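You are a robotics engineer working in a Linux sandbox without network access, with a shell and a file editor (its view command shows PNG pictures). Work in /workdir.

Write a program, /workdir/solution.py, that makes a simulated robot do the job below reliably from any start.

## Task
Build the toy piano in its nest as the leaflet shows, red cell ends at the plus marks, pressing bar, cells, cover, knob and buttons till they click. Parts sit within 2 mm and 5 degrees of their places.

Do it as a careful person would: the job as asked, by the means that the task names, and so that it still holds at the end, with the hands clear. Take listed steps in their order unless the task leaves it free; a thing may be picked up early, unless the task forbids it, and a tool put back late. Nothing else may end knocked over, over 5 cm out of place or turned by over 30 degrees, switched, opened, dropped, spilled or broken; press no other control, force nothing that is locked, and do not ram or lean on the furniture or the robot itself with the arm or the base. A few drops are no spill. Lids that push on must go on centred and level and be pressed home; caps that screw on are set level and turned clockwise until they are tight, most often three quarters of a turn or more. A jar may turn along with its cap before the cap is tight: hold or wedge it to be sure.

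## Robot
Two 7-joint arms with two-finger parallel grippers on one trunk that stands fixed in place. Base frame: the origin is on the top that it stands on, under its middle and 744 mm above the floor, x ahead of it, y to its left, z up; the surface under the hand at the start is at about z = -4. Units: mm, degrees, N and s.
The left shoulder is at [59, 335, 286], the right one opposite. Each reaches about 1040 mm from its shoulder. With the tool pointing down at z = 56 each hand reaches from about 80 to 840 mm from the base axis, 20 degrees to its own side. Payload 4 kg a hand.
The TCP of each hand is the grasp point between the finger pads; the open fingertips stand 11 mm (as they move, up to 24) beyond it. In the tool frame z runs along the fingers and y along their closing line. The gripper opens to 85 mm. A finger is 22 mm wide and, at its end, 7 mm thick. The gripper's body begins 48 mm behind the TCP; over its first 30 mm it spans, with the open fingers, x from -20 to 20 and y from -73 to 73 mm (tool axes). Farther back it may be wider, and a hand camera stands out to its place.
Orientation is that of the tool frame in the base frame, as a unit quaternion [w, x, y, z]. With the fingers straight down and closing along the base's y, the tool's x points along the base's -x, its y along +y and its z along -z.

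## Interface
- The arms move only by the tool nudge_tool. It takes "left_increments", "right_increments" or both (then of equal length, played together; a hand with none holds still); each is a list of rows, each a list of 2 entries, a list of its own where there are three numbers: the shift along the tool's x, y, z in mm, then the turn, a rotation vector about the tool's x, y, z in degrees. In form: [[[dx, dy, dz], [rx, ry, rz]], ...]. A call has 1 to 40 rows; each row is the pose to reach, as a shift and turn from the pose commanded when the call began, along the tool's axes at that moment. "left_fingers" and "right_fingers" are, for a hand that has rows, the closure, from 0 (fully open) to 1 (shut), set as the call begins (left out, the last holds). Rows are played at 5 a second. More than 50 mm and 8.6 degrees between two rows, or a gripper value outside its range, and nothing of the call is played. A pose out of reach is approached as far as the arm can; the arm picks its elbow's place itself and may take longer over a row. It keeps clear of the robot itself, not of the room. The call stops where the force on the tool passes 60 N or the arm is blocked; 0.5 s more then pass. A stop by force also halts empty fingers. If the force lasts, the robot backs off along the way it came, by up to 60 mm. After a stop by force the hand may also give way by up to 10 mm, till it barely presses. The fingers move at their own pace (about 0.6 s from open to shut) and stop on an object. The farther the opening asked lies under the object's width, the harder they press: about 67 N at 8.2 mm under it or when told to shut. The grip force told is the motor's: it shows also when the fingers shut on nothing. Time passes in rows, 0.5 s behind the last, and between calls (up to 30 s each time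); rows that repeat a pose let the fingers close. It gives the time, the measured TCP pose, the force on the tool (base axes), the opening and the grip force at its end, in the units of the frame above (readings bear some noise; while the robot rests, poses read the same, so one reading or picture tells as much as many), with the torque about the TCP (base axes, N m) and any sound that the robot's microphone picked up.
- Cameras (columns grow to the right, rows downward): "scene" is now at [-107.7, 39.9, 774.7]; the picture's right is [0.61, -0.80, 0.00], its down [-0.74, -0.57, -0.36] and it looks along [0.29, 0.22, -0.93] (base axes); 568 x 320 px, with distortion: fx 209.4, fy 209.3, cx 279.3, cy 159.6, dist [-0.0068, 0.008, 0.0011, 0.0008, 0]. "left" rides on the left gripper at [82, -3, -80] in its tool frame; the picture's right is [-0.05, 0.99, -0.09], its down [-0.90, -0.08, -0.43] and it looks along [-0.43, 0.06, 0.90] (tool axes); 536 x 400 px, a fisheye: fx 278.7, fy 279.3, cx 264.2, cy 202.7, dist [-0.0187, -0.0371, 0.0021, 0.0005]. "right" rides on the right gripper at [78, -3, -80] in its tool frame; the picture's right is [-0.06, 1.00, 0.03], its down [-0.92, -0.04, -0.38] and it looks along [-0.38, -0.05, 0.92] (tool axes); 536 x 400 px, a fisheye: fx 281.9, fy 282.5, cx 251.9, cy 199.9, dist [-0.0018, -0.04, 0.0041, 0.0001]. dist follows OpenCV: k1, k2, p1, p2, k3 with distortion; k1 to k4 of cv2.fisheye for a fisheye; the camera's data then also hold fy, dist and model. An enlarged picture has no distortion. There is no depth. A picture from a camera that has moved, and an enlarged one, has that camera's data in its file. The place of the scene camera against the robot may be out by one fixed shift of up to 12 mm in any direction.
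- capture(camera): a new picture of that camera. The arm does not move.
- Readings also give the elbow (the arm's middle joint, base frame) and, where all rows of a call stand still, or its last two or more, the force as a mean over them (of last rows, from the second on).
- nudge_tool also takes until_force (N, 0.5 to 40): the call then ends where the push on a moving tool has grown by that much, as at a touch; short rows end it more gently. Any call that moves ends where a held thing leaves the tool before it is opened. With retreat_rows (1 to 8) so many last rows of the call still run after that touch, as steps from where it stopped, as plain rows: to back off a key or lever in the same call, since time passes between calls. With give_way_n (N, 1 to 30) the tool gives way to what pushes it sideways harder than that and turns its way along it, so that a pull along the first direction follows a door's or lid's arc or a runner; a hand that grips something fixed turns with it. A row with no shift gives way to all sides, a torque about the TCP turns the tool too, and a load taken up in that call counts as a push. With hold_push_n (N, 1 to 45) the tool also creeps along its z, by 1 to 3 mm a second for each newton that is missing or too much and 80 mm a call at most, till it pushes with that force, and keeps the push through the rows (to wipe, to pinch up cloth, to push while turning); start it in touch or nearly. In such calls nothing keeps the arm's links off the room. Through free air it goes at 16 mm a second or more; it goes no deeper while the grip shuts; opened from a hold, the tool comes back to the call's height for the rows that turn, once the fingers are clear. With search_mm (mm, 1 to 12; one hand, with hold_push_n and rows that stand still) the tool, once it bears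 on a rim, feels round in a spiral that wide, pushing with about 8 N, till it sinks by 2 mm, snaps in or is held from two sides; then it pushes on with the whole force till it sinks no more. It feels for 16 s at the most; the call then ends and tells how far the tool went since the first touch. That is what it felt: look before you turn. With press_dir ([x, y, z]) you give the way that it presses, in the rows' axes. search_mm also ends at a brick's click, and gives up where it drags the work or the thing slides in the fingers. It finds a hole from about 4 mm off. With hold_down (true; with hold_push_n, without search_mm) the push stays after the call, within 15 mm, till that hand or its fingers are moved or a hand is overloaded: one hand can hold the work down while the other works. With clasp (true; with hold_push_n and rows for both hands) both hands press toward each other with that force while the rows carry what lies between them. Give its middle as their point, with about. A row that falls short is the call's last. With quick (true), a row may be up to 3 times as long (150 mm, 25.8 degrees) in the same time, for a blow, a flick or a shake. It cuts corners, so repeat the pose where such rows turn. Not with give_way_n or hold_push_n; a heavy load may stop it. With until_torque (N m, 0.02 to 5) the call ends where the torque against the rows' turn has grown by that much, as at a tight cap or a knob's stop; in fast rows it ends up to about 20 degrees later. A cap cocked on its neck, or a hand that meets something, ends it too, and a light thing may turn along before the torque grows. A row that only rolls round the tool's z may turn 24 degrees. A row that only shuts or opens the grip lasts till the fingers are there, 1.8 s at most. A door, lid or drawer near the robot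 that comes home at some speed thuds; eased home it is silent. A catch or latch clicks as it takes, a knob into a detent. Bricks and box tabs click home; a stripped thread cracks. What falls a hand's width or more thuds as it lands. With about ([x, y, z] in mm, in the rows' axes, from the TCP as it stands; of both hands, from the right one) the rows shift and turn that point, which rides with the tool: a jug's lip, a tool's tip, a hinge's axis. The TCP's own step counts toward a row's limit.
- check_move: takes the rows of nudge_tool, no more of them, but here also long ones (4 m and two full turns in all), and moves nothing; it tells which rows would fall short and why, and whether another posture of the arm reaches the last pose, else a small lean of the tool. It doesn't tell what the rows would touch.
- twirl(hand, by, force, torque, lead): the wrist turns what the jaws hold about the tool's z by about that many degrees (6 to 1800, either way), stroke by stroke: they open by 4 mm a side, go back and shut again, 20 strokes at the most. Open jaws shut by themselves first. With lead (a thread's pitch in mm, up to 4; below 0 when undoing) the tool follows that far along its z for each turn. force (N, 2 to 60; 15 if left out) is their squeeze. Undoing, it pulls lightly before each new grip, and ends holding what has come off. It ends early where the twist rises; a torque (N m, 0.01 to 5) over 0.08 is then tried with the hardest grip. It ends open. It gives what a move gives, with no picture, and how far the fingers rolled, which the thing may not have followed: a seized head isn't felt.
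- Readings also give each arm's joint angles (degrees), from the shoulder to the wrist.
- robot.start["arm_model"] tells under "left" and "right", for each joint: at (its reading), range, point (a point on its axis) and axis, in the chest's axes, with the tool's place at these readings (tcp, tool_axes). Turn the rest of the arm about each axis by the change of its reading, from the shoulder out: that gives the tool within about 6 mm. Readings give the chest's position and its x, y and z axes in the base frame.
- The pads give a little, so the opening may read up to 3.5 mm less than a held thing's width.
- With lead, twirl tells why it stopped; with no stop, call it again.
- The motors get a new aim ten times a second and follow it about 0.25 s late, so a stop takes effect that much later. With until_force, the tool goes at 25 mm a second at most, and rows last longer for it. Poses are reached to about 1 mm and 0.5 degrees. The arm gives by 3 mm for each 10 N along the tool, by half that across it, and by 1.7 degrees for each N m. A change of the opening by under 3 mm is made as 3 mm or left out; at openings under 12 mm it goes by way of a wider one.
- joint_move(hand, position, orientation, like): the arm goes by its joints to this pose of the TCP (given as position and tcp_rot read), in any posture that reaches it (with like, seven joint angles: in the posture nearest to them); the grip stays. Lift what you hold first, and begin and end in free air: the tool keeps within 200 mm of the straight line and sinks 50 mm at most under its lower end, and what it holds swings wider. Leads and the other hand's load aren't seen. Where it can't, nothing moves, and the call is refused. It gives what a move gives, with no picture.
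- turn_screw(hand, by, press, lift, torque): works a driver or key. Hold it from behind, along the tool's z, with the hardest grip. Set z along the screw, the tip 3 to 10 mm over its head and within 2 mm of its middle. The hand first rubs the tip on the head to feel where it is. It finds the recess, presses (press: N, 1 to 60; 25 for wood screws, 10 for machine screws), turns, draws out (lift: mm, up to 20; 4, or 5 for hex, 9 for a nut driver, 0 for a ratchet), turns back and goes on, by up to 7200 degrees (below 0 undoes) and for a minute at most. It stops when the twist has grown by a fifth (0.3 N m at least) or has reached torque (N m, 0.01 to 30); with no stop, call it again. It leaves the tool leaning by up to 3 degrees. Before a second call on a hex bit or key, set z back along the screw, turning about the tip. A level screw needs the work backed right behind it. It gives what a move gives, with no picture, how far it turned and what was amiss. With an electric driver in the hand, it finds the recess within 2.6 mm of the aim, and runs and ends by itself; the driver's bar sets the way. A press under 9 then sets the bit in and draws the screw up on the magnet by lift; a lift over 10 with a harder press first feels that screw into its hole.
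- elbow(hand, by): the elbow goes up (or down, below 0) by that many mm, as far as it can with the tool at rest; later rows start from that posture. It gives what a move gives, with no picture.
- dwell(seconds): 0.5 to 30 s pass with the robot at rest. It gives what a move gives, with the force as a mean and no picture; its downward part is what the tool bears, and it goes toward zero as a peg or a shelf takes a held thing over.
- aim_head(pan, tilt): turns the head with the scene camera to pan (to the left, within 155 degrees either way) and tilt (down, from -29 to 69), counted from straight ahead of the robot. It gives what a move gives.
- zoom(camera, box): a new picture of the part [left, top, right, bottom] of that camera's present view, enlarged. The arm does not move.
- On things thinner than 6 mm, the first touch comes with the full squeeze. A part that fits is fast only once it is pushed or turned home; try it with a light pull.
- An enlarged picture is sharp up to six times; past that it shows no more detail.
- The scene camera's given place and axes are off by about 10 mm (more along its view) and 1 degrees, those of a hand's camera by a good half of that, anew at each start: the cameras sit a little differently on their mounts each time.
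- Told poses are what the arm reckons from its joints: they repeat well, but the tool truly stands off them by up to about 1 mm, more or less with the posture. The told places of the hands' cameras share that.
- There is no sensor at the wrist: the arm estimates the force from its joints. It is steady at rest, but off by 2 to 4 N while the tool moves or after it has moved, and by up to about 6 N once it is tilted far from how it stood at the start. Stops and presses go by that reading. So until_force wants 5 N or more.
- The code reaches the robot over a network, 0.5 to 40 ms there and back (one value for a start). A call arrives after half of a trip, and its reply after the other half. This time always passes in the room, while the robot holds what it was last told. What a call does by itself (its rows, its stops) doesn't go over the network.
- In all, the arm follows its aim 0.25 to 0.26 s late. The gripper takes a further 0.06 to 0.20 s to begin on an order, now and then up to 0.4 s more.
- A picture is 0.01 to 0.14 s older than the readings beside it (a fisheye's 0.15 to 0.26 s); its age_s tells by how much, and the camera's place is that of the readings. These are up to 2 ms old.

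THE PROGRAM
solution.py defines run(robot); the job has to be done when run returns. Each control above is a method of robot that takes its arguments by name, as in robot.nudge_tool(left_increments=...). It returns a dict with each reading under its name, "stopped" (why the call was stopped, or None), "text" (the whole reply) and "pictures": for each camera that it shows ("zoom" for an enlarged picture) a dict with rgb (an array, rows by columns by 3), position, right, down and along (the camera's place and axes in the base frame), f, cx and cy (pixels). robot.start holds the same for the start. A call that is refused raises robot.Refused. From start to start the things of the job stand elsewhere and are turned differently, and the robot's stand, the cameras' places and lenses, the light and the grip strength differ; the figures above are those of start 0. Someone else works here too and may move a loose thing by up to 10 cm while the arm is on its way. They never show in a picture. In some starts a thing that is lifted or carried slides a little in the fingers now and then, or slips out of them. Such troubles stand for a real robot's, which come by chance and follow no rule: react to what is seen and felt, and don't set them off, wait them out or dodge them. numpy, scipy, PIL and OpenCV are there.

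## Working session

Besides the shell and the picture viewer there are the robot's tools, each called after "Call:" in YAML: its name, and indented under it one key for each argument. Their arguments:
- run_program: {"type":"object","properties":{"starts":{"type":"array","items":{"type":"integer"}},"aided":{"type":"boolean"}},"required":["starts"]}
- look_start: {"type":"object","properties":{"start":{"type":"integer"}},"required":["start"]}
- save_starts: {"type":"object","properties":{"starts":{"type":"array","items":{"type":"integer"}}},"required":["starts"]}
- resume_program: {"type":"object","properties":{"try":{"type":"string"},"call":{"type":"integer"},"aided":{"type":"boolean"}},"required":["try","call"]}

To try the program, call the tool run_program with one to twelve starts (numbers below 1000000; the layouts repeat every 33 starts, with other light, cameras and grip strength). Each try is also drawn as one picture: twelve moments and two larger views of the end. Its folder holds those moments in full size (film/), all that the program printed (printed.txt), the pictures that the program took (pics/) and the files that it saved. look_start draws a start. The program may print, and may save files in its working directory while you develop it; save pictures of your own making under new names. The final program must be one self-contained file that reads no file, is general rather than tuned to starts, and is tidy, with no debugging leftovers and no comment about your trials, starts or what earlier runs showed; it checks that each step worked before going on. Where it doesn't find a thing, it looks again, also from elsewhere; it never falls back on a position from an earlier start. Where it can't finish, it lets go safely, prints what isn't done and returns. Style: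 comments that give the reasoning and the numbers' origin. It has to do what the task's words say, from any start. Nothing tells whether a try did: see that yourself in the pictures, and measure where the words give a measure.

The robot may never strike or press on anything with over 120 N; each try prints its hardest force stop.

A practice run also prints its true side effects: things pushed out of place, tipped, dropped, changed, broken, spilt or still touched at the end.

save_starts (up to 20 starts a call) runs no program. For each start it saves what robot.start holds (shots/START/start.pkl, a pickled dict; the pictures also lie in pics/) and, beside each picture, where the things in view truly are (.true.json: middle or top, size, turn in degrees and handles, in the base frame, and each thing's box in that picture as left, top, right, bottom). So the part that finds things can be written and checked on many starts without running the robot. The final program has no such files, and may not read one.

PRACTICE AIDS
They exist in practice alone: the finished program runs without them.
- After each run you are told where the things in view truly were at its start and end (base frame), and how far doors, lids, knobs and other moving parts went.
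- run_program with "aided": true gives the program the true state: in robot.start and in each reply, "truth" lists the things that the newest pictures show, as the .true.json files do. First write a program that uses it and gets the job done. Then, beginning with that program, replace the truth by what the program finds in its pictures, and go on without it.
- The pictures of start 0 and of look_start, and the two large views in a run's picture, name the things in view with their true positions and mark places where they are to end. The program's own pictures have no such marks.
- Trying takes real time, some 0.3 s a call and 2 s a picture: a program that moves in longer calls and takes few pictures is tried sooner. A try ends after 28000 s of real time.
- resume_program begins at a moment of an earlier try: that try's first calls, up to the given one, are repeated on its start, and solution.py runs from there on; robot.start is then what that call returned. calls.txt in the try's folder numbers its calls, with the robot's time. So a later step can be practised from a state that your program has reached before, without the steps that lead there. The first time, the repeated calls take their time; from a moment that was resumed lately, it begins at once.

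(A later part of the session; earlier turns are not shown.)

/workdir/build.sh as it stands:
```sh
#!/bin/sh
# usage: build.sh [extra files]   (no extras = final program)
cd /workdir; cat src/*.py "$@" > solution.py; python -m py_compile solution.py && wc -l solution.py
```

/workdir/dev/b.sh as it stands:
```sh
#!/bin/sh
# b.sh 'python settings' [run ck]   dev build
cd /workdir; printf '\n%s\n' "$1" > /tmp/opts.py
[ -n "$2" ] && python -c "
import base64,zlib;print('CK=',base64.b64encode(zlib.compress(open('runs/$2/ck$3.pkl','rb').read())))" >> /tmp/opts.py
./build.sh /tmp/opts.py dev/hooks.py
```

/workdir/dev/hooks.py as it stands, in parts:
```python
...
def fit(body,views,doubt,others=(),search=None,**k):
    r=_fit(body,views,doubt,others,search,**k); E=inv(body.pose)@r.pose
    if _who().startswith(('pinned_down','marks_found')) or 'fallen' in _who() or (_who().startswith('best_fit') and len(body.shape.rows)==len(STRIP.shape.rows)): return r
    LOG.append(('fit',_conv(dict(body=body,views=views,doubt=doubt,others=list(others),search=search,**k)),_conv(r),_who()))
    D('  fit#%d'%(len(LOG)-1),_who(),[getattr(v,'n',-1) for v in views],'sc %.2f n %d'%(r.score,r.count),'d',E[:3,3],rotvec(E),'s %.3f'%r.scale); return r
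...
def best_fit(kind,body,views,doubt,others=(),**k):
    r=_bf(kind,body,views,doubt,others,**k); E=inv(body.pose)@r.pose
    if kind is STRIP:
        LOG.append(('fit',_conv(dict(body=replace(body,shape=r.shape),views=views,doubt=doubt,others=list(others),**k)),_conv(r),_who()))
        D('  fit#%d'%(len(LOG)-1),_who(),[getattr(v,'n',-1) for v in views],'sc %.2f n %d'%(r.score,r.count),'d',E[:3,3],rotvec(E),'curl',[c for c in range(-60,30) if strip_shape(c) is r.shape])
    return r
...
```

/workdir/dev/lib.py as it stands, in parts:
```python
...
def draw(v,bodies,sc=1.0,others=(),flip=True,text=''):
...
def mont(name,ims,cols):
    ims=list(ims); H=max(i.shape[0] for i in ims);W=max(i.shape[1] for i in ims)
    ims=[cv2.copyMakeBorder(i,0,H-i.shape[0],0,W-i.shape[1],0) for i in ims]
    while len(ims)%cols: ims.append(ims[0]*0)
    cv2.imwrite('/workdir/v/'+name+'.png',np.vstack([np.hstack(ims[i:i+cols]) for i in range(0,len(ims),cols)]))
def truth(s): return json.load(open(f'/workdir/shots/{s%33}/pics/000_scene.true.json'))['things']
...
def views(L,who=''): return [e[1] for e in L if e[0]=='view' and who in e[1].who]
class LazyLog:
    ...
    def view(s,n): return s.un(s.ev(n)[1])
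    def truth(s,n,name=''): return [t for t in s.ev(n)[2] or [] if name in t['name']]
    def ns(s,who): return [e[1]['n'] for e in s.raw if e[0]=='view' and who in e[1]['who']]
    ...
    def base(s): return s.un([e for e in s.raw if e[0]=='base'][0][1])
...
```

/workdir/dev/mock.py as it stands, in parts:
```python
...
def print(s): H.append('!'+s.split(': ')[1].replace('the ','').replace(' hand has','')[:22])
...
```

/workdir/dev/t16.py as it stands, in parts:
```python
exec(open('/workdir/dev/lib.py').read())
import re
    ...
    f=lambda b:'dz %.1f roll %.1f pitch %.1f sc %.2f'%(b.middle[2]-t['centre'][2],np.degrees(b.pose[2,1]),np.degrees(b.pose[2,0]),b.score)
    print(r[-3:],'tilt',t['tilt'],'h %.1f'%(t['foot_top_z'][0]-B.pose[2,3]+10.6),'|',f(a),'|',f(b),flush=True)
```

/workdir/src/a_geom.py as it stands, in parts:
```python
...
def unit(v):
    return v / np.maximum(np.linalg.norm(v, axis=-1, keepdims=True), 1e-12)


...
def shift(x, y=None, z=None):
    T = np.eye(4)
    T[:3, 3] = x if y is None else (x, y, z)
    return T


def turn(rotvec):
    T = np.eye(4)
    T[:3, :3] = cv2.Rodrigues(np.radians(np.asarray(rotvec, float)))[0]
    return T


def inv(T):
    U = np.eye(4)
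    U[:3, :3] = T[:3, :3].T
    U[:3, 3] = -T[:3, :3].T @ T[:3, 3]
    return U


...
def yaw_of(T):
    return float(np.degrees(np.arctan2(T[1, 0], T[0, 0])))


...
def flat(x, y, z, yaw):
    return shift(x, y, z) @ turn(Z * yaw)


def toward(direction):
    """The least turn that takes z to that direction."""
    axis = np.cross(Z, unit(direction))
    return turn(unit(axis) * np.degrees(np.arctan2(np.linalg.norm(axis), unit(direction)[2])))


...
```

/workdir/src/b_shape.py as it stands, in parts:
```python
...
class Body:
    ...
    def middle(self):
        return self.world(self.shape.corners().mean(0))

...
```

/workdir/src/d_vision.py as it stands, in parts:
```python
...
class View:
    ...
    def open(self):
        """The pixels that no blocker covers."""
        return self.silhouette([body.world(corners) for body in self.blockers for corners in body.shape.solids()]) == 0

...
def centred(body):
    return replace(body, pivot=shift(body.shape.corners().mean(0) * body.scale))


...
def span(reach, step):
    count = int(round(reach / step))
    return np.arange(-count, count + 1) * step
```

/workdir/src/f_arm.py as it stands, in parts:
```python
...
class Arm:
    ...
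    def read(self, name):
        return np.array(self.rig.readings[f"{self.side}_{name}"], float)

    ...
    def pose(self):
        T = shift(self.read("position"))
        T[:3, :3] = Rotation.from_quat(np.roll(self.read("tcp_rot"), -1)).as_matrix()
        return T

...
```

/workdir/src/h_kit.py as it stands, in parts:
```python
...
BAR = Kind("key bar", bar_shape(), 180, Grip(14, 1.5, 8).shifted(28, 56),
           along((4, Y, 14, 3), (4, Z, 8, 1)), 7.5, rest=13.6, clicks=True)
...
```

```bash
cd /workdir && dev/b.sh '
def _b(job):
    while job.table.unseen.mean() > 0.1 and job.table.survey(1): pass
    part=job.parts[10]; _ck(job,part); job.table.tune(part)
    rough=job.table.next_sighting(part)
    views=job.inspect(part,rough)
    across = job.piano.pose[:3,1]
    for w in (unit(Z-0.55*across), unit(Z-1.0*across), unit(Z+0.5*across)):
        job.look_from(part.body, lambda arm,T,d: np.linalg.norm(d-w)+arm.effort(T)/150)
Job.build=_b
'
```

```text
2750 solution.py
```

Call:
run_program:
  starts: [228,229,201,212,214,232]
  aided: true

```text
start 228: the program ran to its end; ended at 202 s after 81 calls; force stops 0; side effects: none; picture: runs/040_start228/film.png
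truly, at the start (base frame, mm): contact board middle [470.0, 140.0, 11.0], turned 76.0 degrees; dome strip middle [519.0, 137.0, 12.0], turned -97.0 degrees; red piano key middle [341.0, 510.0, 7.0], turned 21.0 degrees; orange piano key middle [370.0, 349.0, 7.0], turned 98.0 degrees; yellow piano key middle [506.0, 360.0, 7.0], turned 101.0 degrees; green piano key middle [457.0, 431.0, 7.0], turned 149.0 degrees; teal piano key middle [544.0, 671.0, 3.0], turned -64.0 degrees; blue piano key middle [734.0, 372.0, 3.0], turned -114.0 degrees; purple piano key middle [372.0, 434.0, 7.0], turned -83.0 degrees; pink piano key middle [202.0, 350.0, 3.0], turned -179.0 degrees; large speaker middle [583.0, -174.0, 3.0], turned -117.0 degrees; key bar middle [575.0, 121.0, 14.0], turned 87.0 degrees; dry cell middle [436.0, -26.0, 3.0], turned 60.0 degrees; dry cell middle [389.0, -176.0, 13.0], turned 99.0 degrees; dry cell middle [358.0, -297.0, 3.0], turned 102.0 degrees; piano cover middle [196.0, -132.0, 19.0], turned -76.0 degrees
truly, at the end (base frame, mm): contact board middle [470.0, 140.0, 11.0], turned 76.0 degrees; dome strip middle [519.0, 137.0, 12.0], turned -97.0 degrees; red piano key middle [341.0, 510.0, 7.0], turned 21.0 degrees; orange piano key middle [370.0, 349.0, 7.0], turned 98.0 degrees; yellow piano key middle [506.0, 360.0, 7.0], turned 101.0 degrees; green piano key middle [457.0, 431.0, 7.0], turned 149.0 degrees; teal piano key middle [544.0, 671.0, 3.0], turned -64.0 degrees; blue piano key middle [734.0, 372.0, 3.0], turned -114.0 degrees; purple piano key middle [372.0, 434.0, 7.0], turned -83.0 degrees; pink piano key middle [202.0, 350.0, 3.0], turned -179.0 degrees; large speaker middle [583.0, -174.0, 3.0], turned -117.0 degrees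; key bar middle [575.0, 121.0, 14.0], turned 87.0 degrees; dry cell middle [436.0, -26.0, 3.0], turned 60.0 degrees; dry cell middle [389.0, -176.0, 13.0], turned 99.0 degrees; dry cell middle [358.0, -297.0, 3.0], turned 102.0 degrees; piano cover middle [196.0, -132.0, 19.0], turned -76.0 degrees

start 229: the program ran to its end; ended at 185 s after 73 calls; force stops 0; side effects: none; picture: runs/040_start229/film.png
truly, at the start (base frame, mm): contact board middle [464.0, 333.0, 13.0], turned 88.0 degrees; dome strip middle [508.0, 329.0, 14.0], turned -94.0 degrees; red piano key middle [54.0, 505.0, 6.0], turned 10.0 degrees; orange piano key middle [344.0, 619.0, 10.0], turned -83.0 degrees; yellow piano key middle [364.0, 828.0, 6.0], turned 74.0 degrees; green piano key middle [620.0, 703.0, 6.0], turned -34.0 degrees; teal piano key middle [314.0, 688.0, 10.0], turned 85.0 degrees; blue piano key middle [489.0, 730.0, 10.0], turned -168.0 degrees; purple piano key middle [632.0, 575.0, 6.0], turned 95.0 degrees; pink piano key middle [414.0, 574.0, 10.0], turned 82.0 degrees; large speaker middle [642.0, -96.0, 5.0], turned 98.0 degrees; key bar middle [570.0, 310.0, 11.0], turned 82.0 degrees; dry cell middle [377.0, 107.0, 11.0], turned -15.0 degrees; dry cell middle [382.0, 22.0, 15.0], turned -94.0 degrees; dry cell middle [351.0, -139.0, 6.0], turned 96.0 degrees; piano cover middle [223.0, 59.0, 22.0], turned 71.0 degrees
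truly, at the end (base frame, mm): contact board middle [464.0, 333.0, 13.0], turned 88.0 degrees; dome strip middle [508.0, 329.0, 14.0], turned -94.0 degrees; red piano key middle [54.0, 505.0, 6.0], turned 10.0 degrees; orange piano key middle [344.0, 619.0, 10.0], turned -83.0 degrees; yellow piano key middle [364.0, 828.0, 6.0], turned 74.0 degrees; green piano key middle [620.0, 703.0, 6.0], turned -34.0 degrees; teal piano key middle [314.0, 688.0, 10.0], turned 85.0 degrees; blue piano key middle [489.0, 730.0, 10.0], turned -168.0 degrees; purple piano key middle [632.0, 575.0, 6.0], turned 95.0 degrees; pink piano key middle [414.0, 574.0, 10.0], turned 82.0 degrees; large speaker middle [642.0, -96.0, 5.0], turned 98.0 degrees; key bar middle [570.0, 310.0, 11.0], turned 82.0 degrees; dry cell middle [377.0, 107.0, 11.0], turned -15.0 degrees; dry cell middle [382.0, 22.0, 15.0], turned -94.0 degrees; dry cell middle [351.0, -139.0, 6.0], turned 96.0 degrees; piano cover middle [223.0, 59.0, 22.0], turned 71.0 degrees

start 201: the program ran to its end; ended at 216 s after 87 calls; force stops 0; side effects: none; picture: runs/040_start201/film.png
truly, at the start (base frame, mm): contact board middle [443.0, -94.0, 11.0], turned 100.0 degrees; dome strip middle [492.0, -82.0, 12.0], turned -79.0 degrees; red piano key middle [503.0, 311.0, 4.0], turned 1.0 degrees; orange piano key middle [323.0, 430.0, 4.0], turned -96.0 degrees; yellow piano key middle [374.0, 244.0, 8.0], turned 101.0 degrees; green piano key middle [232.0, 186.0, 8.0], turned 81.0 degrees; teal piano key middle [425.0, 151.0, 8.0], turned 49.0 degrees; blue piano key middle [555.0, 235.0, 4.0], turned 97.0 degrees; purple piano key middle [363.0, 324.0, 8.0], turned 64.0 degrees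; pink piano key middle [316.0, 122.0, 8.0], turned -91.0 degrees; large speaker middle [646.0, -389.0, 3.0], turned -147.0 degrees; key bar middle [555.0, -75.0, 9.0], turned 97.0 degrees; dry cell middle [449.0, -302.0, 10.0], turned 108.0 degrees; dry cell middle [461.0, -435.0, 10.0], turned 19.0 degrees; dry cell middle [494.0, -514.0, 10.0], turned -152.0 degrees; piano cover middle [244.0, -470.0, 21.0], turned 114.0 degrees
truly, at the end (base frame, mm): contact board middle [443.0, -94.0, 11.0], turned 100.0 degrees; dome strip middle [492.0, -82.0, 12.0], turned -79.0 degrees; red piano key middle [503.0, 311.0, 4.0], turned 1.0 degrees; orange piano key middle [323.0, 430.0, 4.0], turned -96.0 degrees; yellow piano key middle [374.0, 244.0, 8.0], turned 101.0 degrees; green piano key middle [232.0, 186.0, 8.0], turned 81.0 degrees; teal piano key middle [425.0, 151.0, 8.0], turned 49.0 degrees; blue piano key middle [555.0, 235.0, 4.0], turned 97.0 degrees; purple piano key middle [363.0, 324.0, 8.0], turned 64.0 degrees; pink piano key middle [316.0, 122.0, 8.0], turned -91.0 degrees; large speaker middle [646.0, -389.0, 3.0], turned -147.0 degrees; key bar middle [555.0, -75.0, 9.0], turned 97.0 degrees; dry cell middle [449.0, -302.0, 10.0], turned 108.0 degrees; dry cell middle [461.0, -435.0, 10.0], turned 19.0 degrees; dry cell middle [494.0, -514.0, 10.0], turned -152.0 degrees; piano cover middle [244.0, -470.0, 21.0], turned 114.0 degrees

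start 212: the program ran to its end; ended at 182 s after 72 calls; force stops 0; side effects: none; picture: runs/040_start212/film.png
truly, at the start (base frame, mm): contact board middle [434.0, 30.0, 12.0], turned 85.0 degrees; dome strip middle [484.0, 24.0, 13.0], turned -91.0 degrees; red piano key middle [425.0, 419.0, 8.0], turned -80.0 degrees; orange piano key middle [412.0, 463.0, 8.0], turned -102.0 degrees; yellow piano key middle [287.0, 344.0, 8.0], turned 76.0 degrees; green piano key middle [280.0, 477.0, 8.0], turned 99.0 degrees; teal piano key middle [287.0, 417.0, 8.0], turned -88.0 degrees; blue piano key middle [86.0, 189.0, 4.0], turned -45.0 degrees; purple piano key middle [327.0, 280.0, 8.0], turned -95.0 degrees; pink piano key middle [593.0, 304.0, 4.0], turned -133.0 degrees; large speaker middle [547.0, -240.0, 4.0], turned 63.0 degrees; key bar middle [549.0, 19.0, 10.0], turned 93.0 degrees; dry cell middle [417.0, -177.0, 10.0], turned 58.0 degrees; dry cell middle [346.0, -321.0, 10.0], turned 177.0 degrees; dry cell middle [376.0, -403.0, 9.0], turned 65.0 degrees; piano cover middle [226.0, -234.0, 20.0], turned 81.0 degrees
truly, at the end (base frame, mm): contact board middle [434.0, 30.0, 12.0], turned 85.0 degrees; dome strip middle [484.0, 24.0, 13.0], turned -91.0 degrees; red piano key middle [425.0, 419.0, 8.0], turned -80.0 degrees; orange piano key middle [412.0, 463.0, 8.0], turned -102.0 degrees; yellow piano key middle [287.0, 344.0, 8.0], turned 76.0 degrees; green piano key middle [280.0, 477.0, 8.0], turned 99.0 degrees; teal piano key middle [287.0, 417.0, 8.0], turned -88.0 degrees; blue piano key middle [86.0, 189.0, 4.0], turned -45.0 degrees; purple piano key middle [327.0, 280.0, 8.0], turned -95.0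 degrees; pink piano key middle [593.0, 304.0, 4.0], turned -133.0 degrees; large speaker middle [547.0, -240.0, 4.0], turned 63.0 degrees; key bar middle [549.0, 19.0, 10.0], turned 93.0 degrees; dry cell middle [417.0, -177.0, 10.0], turned 58.0 degrees; dry cell middle [346.0, -321.0, 10.0], turned 177.0 degrees; dry cell middle [376.0, -403.0, 9.0], turned 65.0 degrees; piano cover middle [226.0, -234.0, 20.0], turned 81.0 degrees

start 214: the program ran to its end; ended at 254 s after 94 calls; force stops 0; side effects: none; picture: runs/040_start214/film.png
truly, at the start (base frame, mm): contact board middle [336.0, 426.0, 9.0], turned -85.0 degrees; dome strip middle [381.0, 431.0, 10.0], turned -79.0 degrees; red piano key middle [124.0, 644.0, 5.0], turned -62.0 degrees; orange piano key middle [191.0, 797.0, 5.0], turned 56.0 degrees; yellow piano key middle [427.0, 805.0, 1.0], turned 6.0 degrees; green piano key middle [237.0, 715.0, 5.0], turned 122.0 degrees; teal piano key middle [55.0, 808.0, 5.0], turned -89.0 degrees; blue piano key middle [175.0, 905.0, 5.0], turned -55.0 degrees; purple piano key middle [115.0, 693.0, 5.0], turned -71.0 degrees; pink piano key middle [66.0, 733.0, 5.0], turned 119.0 degrees; large speaker middle [445.0, 10.0, 5.0], turned 54.0 degrees; key bar middle [426.0, 440.0, 12.0], turned -79.0 degrees; dry cell middle [252.0, 228.0, 2.0], turned 82.0 degrees; dry cell middle [274.0, 110.0, 2.0], turned -73.0 degrees; dry cell middle [395.0, 48.0, 11.0], turned -73.0 degrees; piano cover middle [139.0, 81.0, 17.0], turned -74.0 degrees
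truly, at the end (base frame, mm): contact board middle [336.0, 426.0, 9.0], turned -85.0 degrees; dome strip middle [381.0, 431.0, 10.0], turned -79.0 degrees; red piano key middle [124.0, 644.0, 5.0], turned -62.0 degrees; orange piano key middle [191.0, 797.0, 5.0], turned 56.0 degrees; yellow piano key middle [427.0, 805.0, 1.0], turned 6.0 degrees; green piano key middle [237.0, 715.0, 5.0], turned 122.0 degrees; teal piano key middle [55.0, 808.0, 5.0], turned -89.0 degrees; blue piano key middle [175.0, 905.0, 5.0], turned -55.0 degrees; purple piano key middle [115.0, 693.0, 5.0], turned -71.0 degrees; pink piano key middle [66.0, 733.0, 5.0], turned 119.0 degrees; large speaker middle [445.0, 10.0, 5.0], turned 54.0 degrees; key bar middle [426.0, 440.0, 12.0], turned -79.0 degrees; dry cell middle [252.0, 228.0, 2.0], turned 82.0 degrees; dry cell middle [274.0, 110.0, 2.0], turned -73.0 degrees; dry cell middle [395.0, 48.0, 11.0], turned -73.0 degrees; piano cover middle [139.0, 81.0, 17.0], turned -74.0 degrees

start 232: the program ran to its end; ended at 163 s after 69 calls; force stops 0; side effects: none; picture: runs/040_start232/film.png
truly, at the start (base frame, mm): contact board middle [422.0, -24.0, 12.0], turned 100.0 degrees; dome strip middle [473.0, -27.0, 13.0], turned -89.0 degrees; red piano key middle [406.0, 323.0, 8.0], turned 139.0 degrees; orange piano key middle [101.0, 180.0, 4.0], turned 12.0 degrees; yellow piano key middle [263.0, 263.0, 8.0], turned 158.0 degrees; green piano key middle [364.0, 172.0, 8.0], turned -51.0 degrees; teal piano key middle [541.0, 241.0, 4.0], turned 147.0 degrees; blue piano key middle [333.0, 457.0, 4.0], turned 56.0 degrees; purple piano key middle [126.0, 7.0, 4.0], turned 170.0 degrees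; pink piano key middle [320.0, 250.0, 8.0], turned 1.0 degrees; large speaker middle [573.0, -325.0, 3.0], turned 49.0 degrees; key bar middle [521.0, -46.0, 15.0], turned 85.0 degrees; dry cell middle [384.0, -215.0, 4.0], turned 160.0 degrees; dry cell middle [423.0, -379.0, 10.0], turned 176.0 degrees; dry cell middle [357.0, -517.0, 4.0], turned 125.0 degrees; piano cover middle [248.0, -384.0, 20.0], turned -86.0 degrees
truly, at the end (base frame, mm): contact board middle [422.0, -24.0, 12.0], turned 100.0 degrees; dome strip middle [473.0, -27.0, 13.0], turned -89.0 degrees; red piano key middle [406.0, 323.0, 8.0], turned 139.0 degrees; orange piano key middle [101.0, 180.0, 4.0], turned 12.0 degrees; yellow piano key middle [263.0, 263.0, 8.0], turned 158.0 degrees; green piano key middle [364.0, 172.0, 8.0], turned -51.0 degrees; teal piano key middle [541.0, 241.0, 4.0], turned 147.0 degrees; blue piano key middle [333.0, 457.0, 4.0], turned 56.0 degrees; purple piano key middle [126.0, 7.0, 4.0], turned 170.0 degrees; pink piano key middle [320.0, 250.0, 8.0], turned 1.0 degrees; large speaker middle [573.0, -325.0, 3.0], turned 49.0 degrees; key bar middle [521.0, -46.0, 15.0], turned 85.0 degrees; dry cell middle [384.0, -215.0, 4.0], turned 160.0 degrees; dry cell middle [423.0, -379.0, 10.0], turned 176.0 degrees; dry cell middle [357.0, -517.0, 4.0], turned 125.0 degrees; piano cover middle [248.0, -384.0, 20.0], turned -86.0 degrees
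```

```bash
cd /workdir && cat > dev/t17.py <<'E'
exec(open('/workdir/dev/lib.py').read())
ims=[]
def stereo(body,views,roll):
    level=replace(body,pose=flat(*body.pose[:3,3],yaw_of(body.pose)))
    level=replace(level,pivot=inv(level.pose)@shift(level.middle)@toward(views[0].eye-level.middle)@turn(Z*yaw_of(level.pose)))
    b=fit(level,views,(0,1,8,0,5,0.5,0),search=(0,span(1.5,0.5),span(12,0.5),0,span(6,0.25),span(.5,.25),0),widths=(0.8,0.5,0.3))
    return best_fit(BAR,centred(b),views,(1,1,1,roll,1,1,0),widths=(0.5,0.3,0.2))
for d in sorted(glob.glob('/workdir/runs/040_*')):
    r=d.split('/')[-1]; L=LazyLog(r)
    i=[i for i,e in enumerate(L.raw) if e[0]=='fit' and 'inspect' in e[3]][-1]; body=L[i][2]
    n=L.ns('inspect')[-1]; V=[L.view(n+k) for k in range(4)]; t=L.truth(n,'key bar')[0]
    yb=L.base.pose[:3,1]
    f=lambda b:'dz %.1f dy %.1f r %.1f p %.1f sc %.2f'%(b.middle[2]-t['centre'][2],(b.middle-t['centre'])@yb,np.degrees(b.pose[2,1]),np.degrees(b.pose[2,0]),b.score)
    print(r[-3:],t['tilt'],t['foot_top_z'],[(v.who[0],round(float(np.degrees(np.arcsin(unit(v.eye-body.middle)@yb))))) for v in V],f(body))
    for ks in ((0,1),(0,2),(0,3),(0,1,3)):
        print('   ',ks,' | '.join(f(b:=stereo(body,[V[k] for k in ks],roll)) for roll in (2,0)))
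        if ks==(0,1) and r[-3:] in('228','229'): ims+=[draw(V[k],[b],0.9) for k in (0,1,2)]
mont('a',ims,3)
E
python3 dev/t17.py
```

```text
201 4 [-3.0, 22.0] [('r', 0), ('r', -26), ('r', -26), ('r', 18)] dz 0.3 dy -0.2 r 1.6 p -4.3 sc 0.94
    (0, 1) dz -0.3 dy -0.2 r 1.3 p -4.2 sc 0.82 | dz -0.4 dy -0.2 r 0.0 p -4.2 sc 0.82
    (0, 2) dz -0.1 dy -0.3 r 2.3 p -4.1 sc 0.77 | dz -0.3 dy -0.2 r 0.0 p -4.0 sc 0.77
    (0, 3) dz 3.5 dy -0.1 r -0.8 p -4.0 sc 0.86 | dz 3.2 dy -0.2 r -0.0 p -4.0 sc 0.88
    (0, 1, 3) dz 5.1 dy 0.5 r -3.0 p -4.0 sc 0.76 | dz 5.2 dy 0.4 r 0.0 p -4.3 sc 0.75
212 5 [-3.0, 22.0] [('l', -1), ('l', -27), ('l', -27), ('l', 18)] dz 3.5 dy 0.6 r 1.3 p 4.5 sc 0.85
    (0, 1) dz -0.5 dy 0.5 r 1.2 p 3.5 sc 0.89 | dz -0.6 dy 0.5 r -0.0 p 3.5 sc 0.89
    (0, 2) dz -0.5 dy 0.5 r 1.3 p 3.5 sc 0.89 | dz -0.5 dy 0.5 r -0.0 p 3.5 sc 0.89
    (0, 3) dz -3.1 dy 0.6 r -2.7 p 4.7 sc 0.85 | dz -3.4 dy 0.6 r -0.0 p 4.7 sc 0.85
    (0, 1, 3) dz -1.9 dy 1.2 r -1.9 p 3.9 sc 0.86 | dz -1.9 dy 1.1 r -0.0 p 3.9 sc 0.85
214 0 [8.0, 16.0] [('r', 0), ('r', -24), ('r', -24), ('l', 18)] dz 4.0 dy 0.5 r -1.5 p -4.1 sc 0.95
    (0, 1) dz 0.3 dy 0.4 r -2.3 p 0.1 sc 0.86 | dz 0.7 dy 0.3 r 0.0 p 0.2 sc 0.79
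    (0, 2) dz 0.9 dy 0.3 r -0.5 p 0.2 sc 0.79 | dz 0.9 dy 0.3 r 0.0 p 0.2 sc 0.80
    (0, 3) dz 1.6 dy 0.4 r -0.2 p -0.4 sc 0.91 | dz 1.6 dy 0.4 r 0.0 p -0.4 sc 0.91
    (0, 1, 3) dz 1.1 dy 0.2 r 1.6 p -0.0 sc 0.81 | dz 1.0 dy 0.2 r 0.0 p -0.0 sc 0.82
228 0 [10.0, 17.0] [('l', 0), ('l', -26), ('l', -26), ('l', 18)] dz -0.6 dy -0.4 r -1.9 p -0.4 sc 0.93
    (0, 1) dz -0.1 dy -0.4 r -1.0 p 0.2 sc 0.77 | dz -0.1 dy -0.4 r -0.0 p 0.2 sc 0.77
    (0, 2) dz -0.1 dy -0.4 r -1.1 p 0.1 sc 0.77 | dz -0.0 dy -0.4 r -0.0 p 0.2 sc 0.76
    (0, 3) dz -0.8 dy -0.6 r 2.2 p -0.4 sc 0.81 | dz -0.7 dy -0.5 r -0.0 p -0.4 sc 0.81
    (0, 1, 3) dz -0.2 dy -0.4 r -1.0 p -0.0 sc 0.75 | dz -0.2 dy -0.4 r -0.0 p -0.0 sc 0.74
229 6 [-1.0, 24.0] [('l', 0), ('l', -17), ('l', -17), ('l', 18)] dz -1.0 dy -0.3 r 2.9 p -2.7 sc 0.83
    (0, 1) dz 0.1 dy -0.2 r 2.1 p -4.4 sc 0.82 | dz 0.1 dy -0.2 r -0.0 p -4.4 sc 0.82
    (0, 2) dz 1.8 dy -0.4 r 1.2 p -4.2 sc 0.78 | dz 1.7 dy -0.3 r -0.0 p -4.1 sc 0.78
    (0, 3) dz 0.1 dy -0.2 r -1.3 p -3.9 sc 0.87 | dz -0.0 dy -0.2 r 0.0 p -3.9 sc 0.88
    (0, 1, 3) dz 0.1 dy -0.2 r -0.1 p -4.2 sc 0.84 | dz 0.1 dy -0.2 r -0.0 p -4.2 sc 0.85
232 0 [11.0, 19.0] [('r', 0), ('r', -27), ('r', -27), ('r', 18)] dz -0.1 dy 0.4 r 3.9 p -4.7 sc 0.94
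    (0, 1) dz 0.2 dy -0.1 r 1.2 p -0.1 sc 0.87 | dz 0.1 dy -0.0 r -0.0 p -0.1 sc 0.87
    (0, 2) dz 0.0 dy -0.1 r 1.4 p -0.0 sc 0.86 | dz -0.1 dy -0.0 r -0.0 p -0.0 sc 0.86
    (0, 3) dz 0.4 dy 0.0 r 4.3 p -0.3 sc 0.96 | dz 0.4 dy 0.1 r -0.0 p -0.4 sc 0.95
    (0, 1, 3) dz 0.1 dy -0.1 r 3.3 p -0.1 sc 0.91 | dz 0.1 dy -0.0 r -0.0 p -0.1 sc 0.90
```

View /workdir/v/a.png

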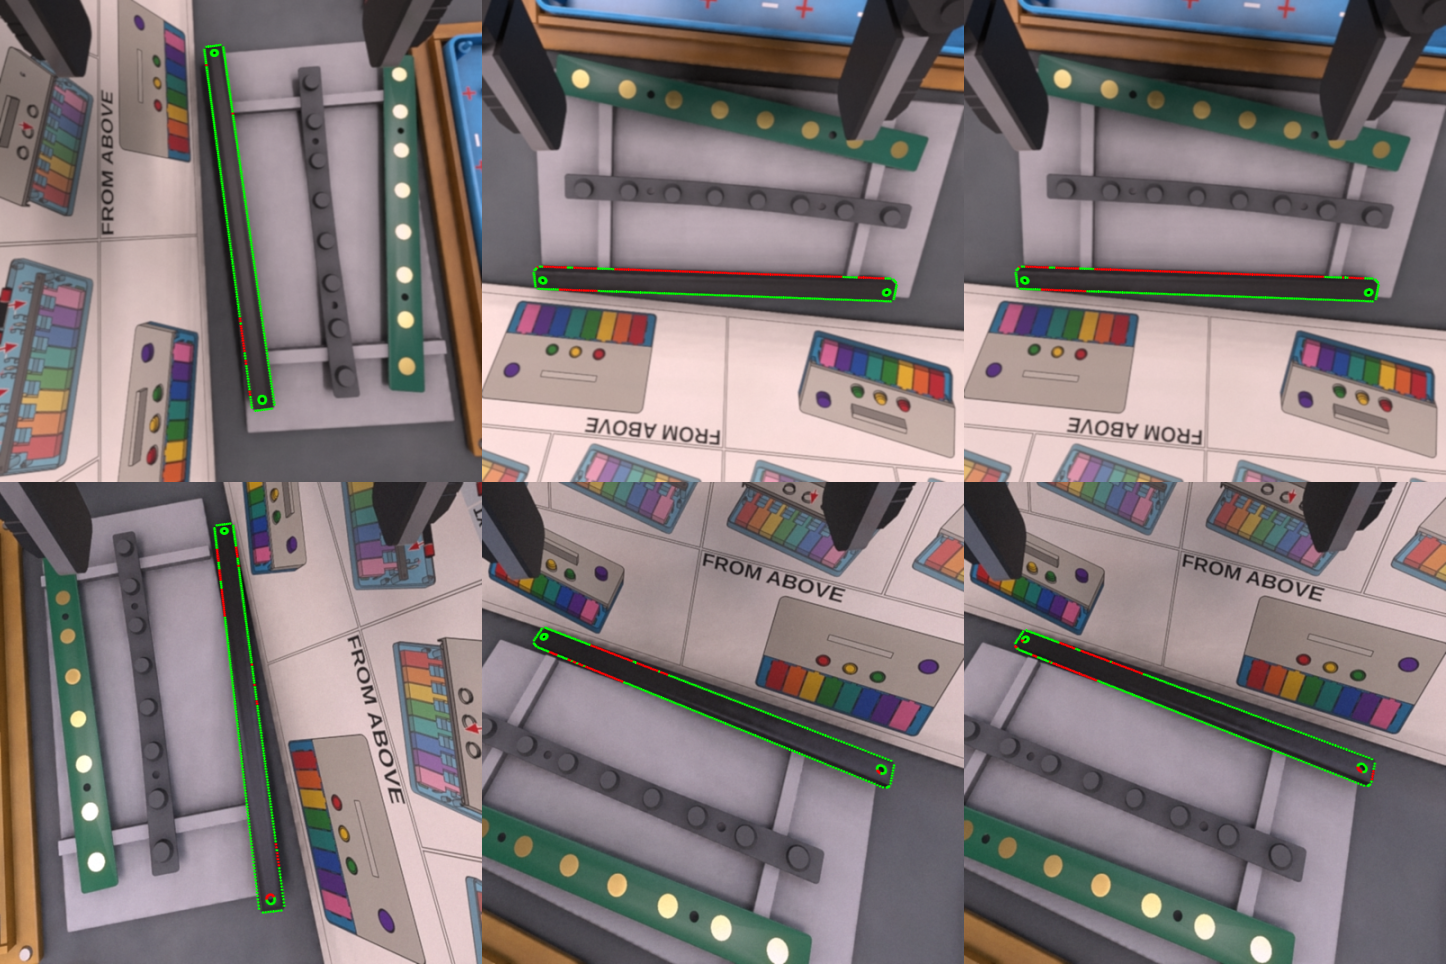

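```bash
cd /workdir && sed -n '/^def nudged/,$p' src/b_shape.py; sed -n '/# Moving/,/def outlooks/p' src/f_arm.py | head -175; grep -n "^    # .*---" src/f_arm.py
```

```text
114:    # Reach ---------------------------------------------------------------
173:    # Paths ---------------------------------------------------------------
244:    # Moves ---------------------------------------------------------------
380:    # Pictures ------------------------------------------------------------
```

```bash
cd /workdir && sed -n '244,380p' src/f_arm.py; grep -n -A7 "^def turned\|^def centred\|^def nudged\|^def covers\|^def apart" src/*.py | cut -d- -f3- | cut -c1-170
```

```text
    # Moves ---------------------------------------------------------------
    def play(self, poses, opening=None, **options):
        """Plays these poses as rows.

        Rows count from the pose commanded, which is not told. The joints stick and slip around it
        by up to 0.6 mm at the tool, so it is taken as the mean of the readings since the last long move.
        """
        back, poses = inv(self.aim), straight(self.aim, poses[0], 49) + poses[1:]
        options[f"{self.side}_increments"] = [[(back @ T)[:3, 3].tolist(), rotvec(back @ T).tolist()] for T in poses]
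        if opening is not None:
            options[f"{self.side}_fingers"] = float(np.clip(1 - opening / WIDE, 0, 1))
        reply = self.rig.call("nudge_tool", **options)
        distance, angle = gap(self.aim, poses[-1])
        kept = distance < 100 and angle < 10 and self.near(poses[-1], 2) and not reply["stopped"]
        self.aim_readings = min(self.aim_readings + 1, 8) if kept else 1
        self.aim = blend(poses[-1], self.pose, 1 / self.aim_readings)
        if self.load is not None and not self.holding:
            raise Setback("it slipped out of the fingers")
        return reply

    def grip(self, opening):
        self.play([self.aim] * 3, opening)

    def close_on(self, width, squeeze):
        self.grip(max(0.0, width - squeeze) if width > 12 else 0.0)
        # The pads give, so the opening reads up to 3.5 mm low.
        if not (self.read("grip_force") > 5 and max(width - 4.5, 0.6) < self.opening < width + 3):
            raise Setback(f"the fingers closed to {self.opening:.1f} mm with {self.read('grip_force'):.0f} N "
                          f"on a part {width:.1f} mm wide")

    def move(self, T, step=25, opening=None, **options):
        """A straight move. The repeated rows let the arm come to rest before a picture, which is 0.26 s old."""
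        return self.play(straight(self.aim, T, step) + [T] * 2, opening, **options)

    def feel(self, T, step=5):
        """A slow move that ends at a touch; gives how far short it ended."""
        if "out of reach" in self.move(T, step, until_force=8)["text"] and not self.near(T, 3):
            raise Setback(f"the {self.side} hand fell short")
        return gap(self.pose, T)[0]

    def press(self, force, aside=0 * X, **options):
        """Pushes straight down with that force, and moves the aim that far aside meanwhile."""
        poses = [shift(aside * min(row / 3, 1)) @ self.aim for row in range(1, 7)]
        return self.play(poses, hold_push_n=force, press_dir=(-self.aim[2, :3]).tolist(), **options)

    def press_till_click(self, most):
        """Pushes harder step by step, with that many newtons at most, and then lightly again.

        A stretched arm bends under the load, and would drive the tool up to 9 mm aside, which cocks
        the part or slides off it. So each step takes back the drift and the side force (0.2 mm a
        newton) that the last one left, and half as much again for what it will bring. Past 5 mm
        in all, the elbow lags so far that the arm counts as blocked, and relaxes.
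        """
        start, rest = self.pose, self.read("ft_force")
        taken_back = 0 * X
        for force in (15, 25, 35, 45):
            drift = ((self.pose - start)[:3, 3] - 0.2 * (self.read("ft_force") - rest)) * (1, 1, 0)
            if self.rig.clicked or force > most + 8 or np.linalg.norm(drift) > 6:
                break
            before, taken_back = taken_back, taken_back + 1.5 * drift
            taken_back *= 5 / max(np.linalg.norm(taken_back), 5)
            if self.press(min(force, most), before - taken_back)["stopped"] and not self.rig.clicked:
                taken_back = 0 * X
                self.press(min(force, most))
        if not self.rig.clicked and most > 45 and self.read("ft_force")[2] > 40:
            # The stiffest catches take 42 N, and the force read may be 4 N off: 2 mm more give some 5 N more.
            self.move(shift(Z * -2) @ self.aim, 0.5)
        if self.read("ft_force")[2] > 14:
            self.press(8, taken_back)

    def ease(self):
        """Takes most of a push off, but not all, so as not to pull; the arm gives by 0.3 mm a newton."""
        for _ in range(3):
            if self.read("ft_force")[2] > 14:
                self.move(shift(Z * 0.3 * (self.read("ft_force")[2] - 6)) @ self.aim)

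    def release(self, spare):
        """Opens by that much, and draws the fingers up along their pads. Openings under 12 mm would overshoot."""
        self.load = None
        self.ease()
        self.grip(max(self.opening + spare, 12.5))
        self.play(straight(self.aim, raised(self.aim, 25), 8))

    def travel(self, T, opening=None):
        """Goes to that pose, or as near above it as is clear of things, with the other arm out of the way."""
        self.other.park()
        self.parked = False
        self.fly(T, opening)

    def fly(self, T, opening=None):
        here, A, B = self.aim, self.aloft(self.aim), self.aloft(T)
        if self.posture(B) is None:
            raise Setback(f"out of the {self.side} hand's reach")
        joints = self.posture(B)[0]
        poses = straight(here, A, 25 if self.load is None else 12) + self.route(A, B, joints[6], opening) + [B] * 3
        # At 22 rows a call, its whole turn stays under 180 degrees.
        for part in np.array_split(np.array(poses), (len(poses) + 21) // 22):
            reply = self.play(list(part), opening)
            if reply["stopped"] or not self.near(part[-1]):
                break
            # The arm lets its elbow drift aside, and may wind its shoulder up to the stops that way.
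            if 40 < abs(self.read("joint angles")[2]) < 90:
                with suppress(Setback):
                    self.rig.call("elbow", hand=self.side, by=200)
                self.move(part[-1])
        wound = np.abs(self.read("joint angles")[[0, 2, 4]]) > (155, 125, 150)
        if not self.near(B) or wound.any():
            if np.linalg.norm(self.read("ft_force")) > 20 or "leant on" in reply["text"]:
                raise Setback(f"the {self.side} hand met something on its way")
            self.change_posture(B)

    def near(self, T, within=5):
        distance, angle = gap(self.pose, T)
        return distance < within and angle < 0.4 * within

    def change_posture(self, T):
        """Goes by the joints where rows fall short; from higher up, since the tool may then sink by 50 mm."""
        high = shift(Z * 60) @ T
        joints = (self.posture(high) or self.posture(T))[0]
        self.move(shift(Z * 60) @ self.aloft(self.pose))
        quaternion = np.roll(Rotation.from_matrix(T[:3, :3]).as_quat(), 1)
        self.rig.call("joint_move", hand=self.side, position=high[:3, 3].tolist(),
                      orientation=quaternion.tolist(), like=joints.tolist())
        self.aim = self.pose
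        self.move(T)
        if not self.near(T):
            raise Setback(f"the {self.side} hand fell short")

    def park(self):
        """Swings the arm out to its own side, above the height of the leaflets, so that the upper arm leans away too."""
        if not self.parked:
            spin = np.clip(self.chart(self.pose, self.read("joint angles")[6])[5], -140, 140)
            places = [self.charted([self.sign * 80, radius, 310, 0, 0, spin]) for radius in (460, 390, 320)]
            self.fly(max(places, key=lambda T: min(self.clearance(T), 40)))
            self.parked = True

    # Pictures ------------------------------------------------------------
src/b_shape.py:187:def apart(a, b):
    """How far apart two bodies' middles are, seen from above."""
    return float(np.linalg.norm((a.middle - b.middle)[:2]))



src/d_vision.py:187:def nudged(body, x):
    """The body shifted and turned along its pivot's axes, and scaled."""
    move = body.pivot @ shift(x[:3]) @ turn(x[3:6]) @ inv(body.pivot)
    return replace(body, pose=body.pose @ move, scale=body.scale + x[6])


src/d_vision.py:193:def centred(body):
    return replace(body, pivot=shift(body.shape.corners().mean(0) * body.scale))


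src/d_vision.py:197:def turned(body, attitude):
    """The body turned about its own middle."""
    middle = centred(body).pivot
    return replace(body, pose=body.pose @ middle @ attitude @ inv(middle))


def rescaled(body, view, scale):
    """The body at another scale, and so much nearer or farther that it looks the same."""

src/k_search.py:153:def covers(body, other, margin=5):
    """Whether the other one's middle lies on the body, seen from above."""
    lo, hi = body.shape.corners()[[0, -1], :2]
    return bool(np.all(np.abs(body.local(other.middle)[:2] - (lo + hi) / 2) < (hi - lo) / 2 + margin))
```

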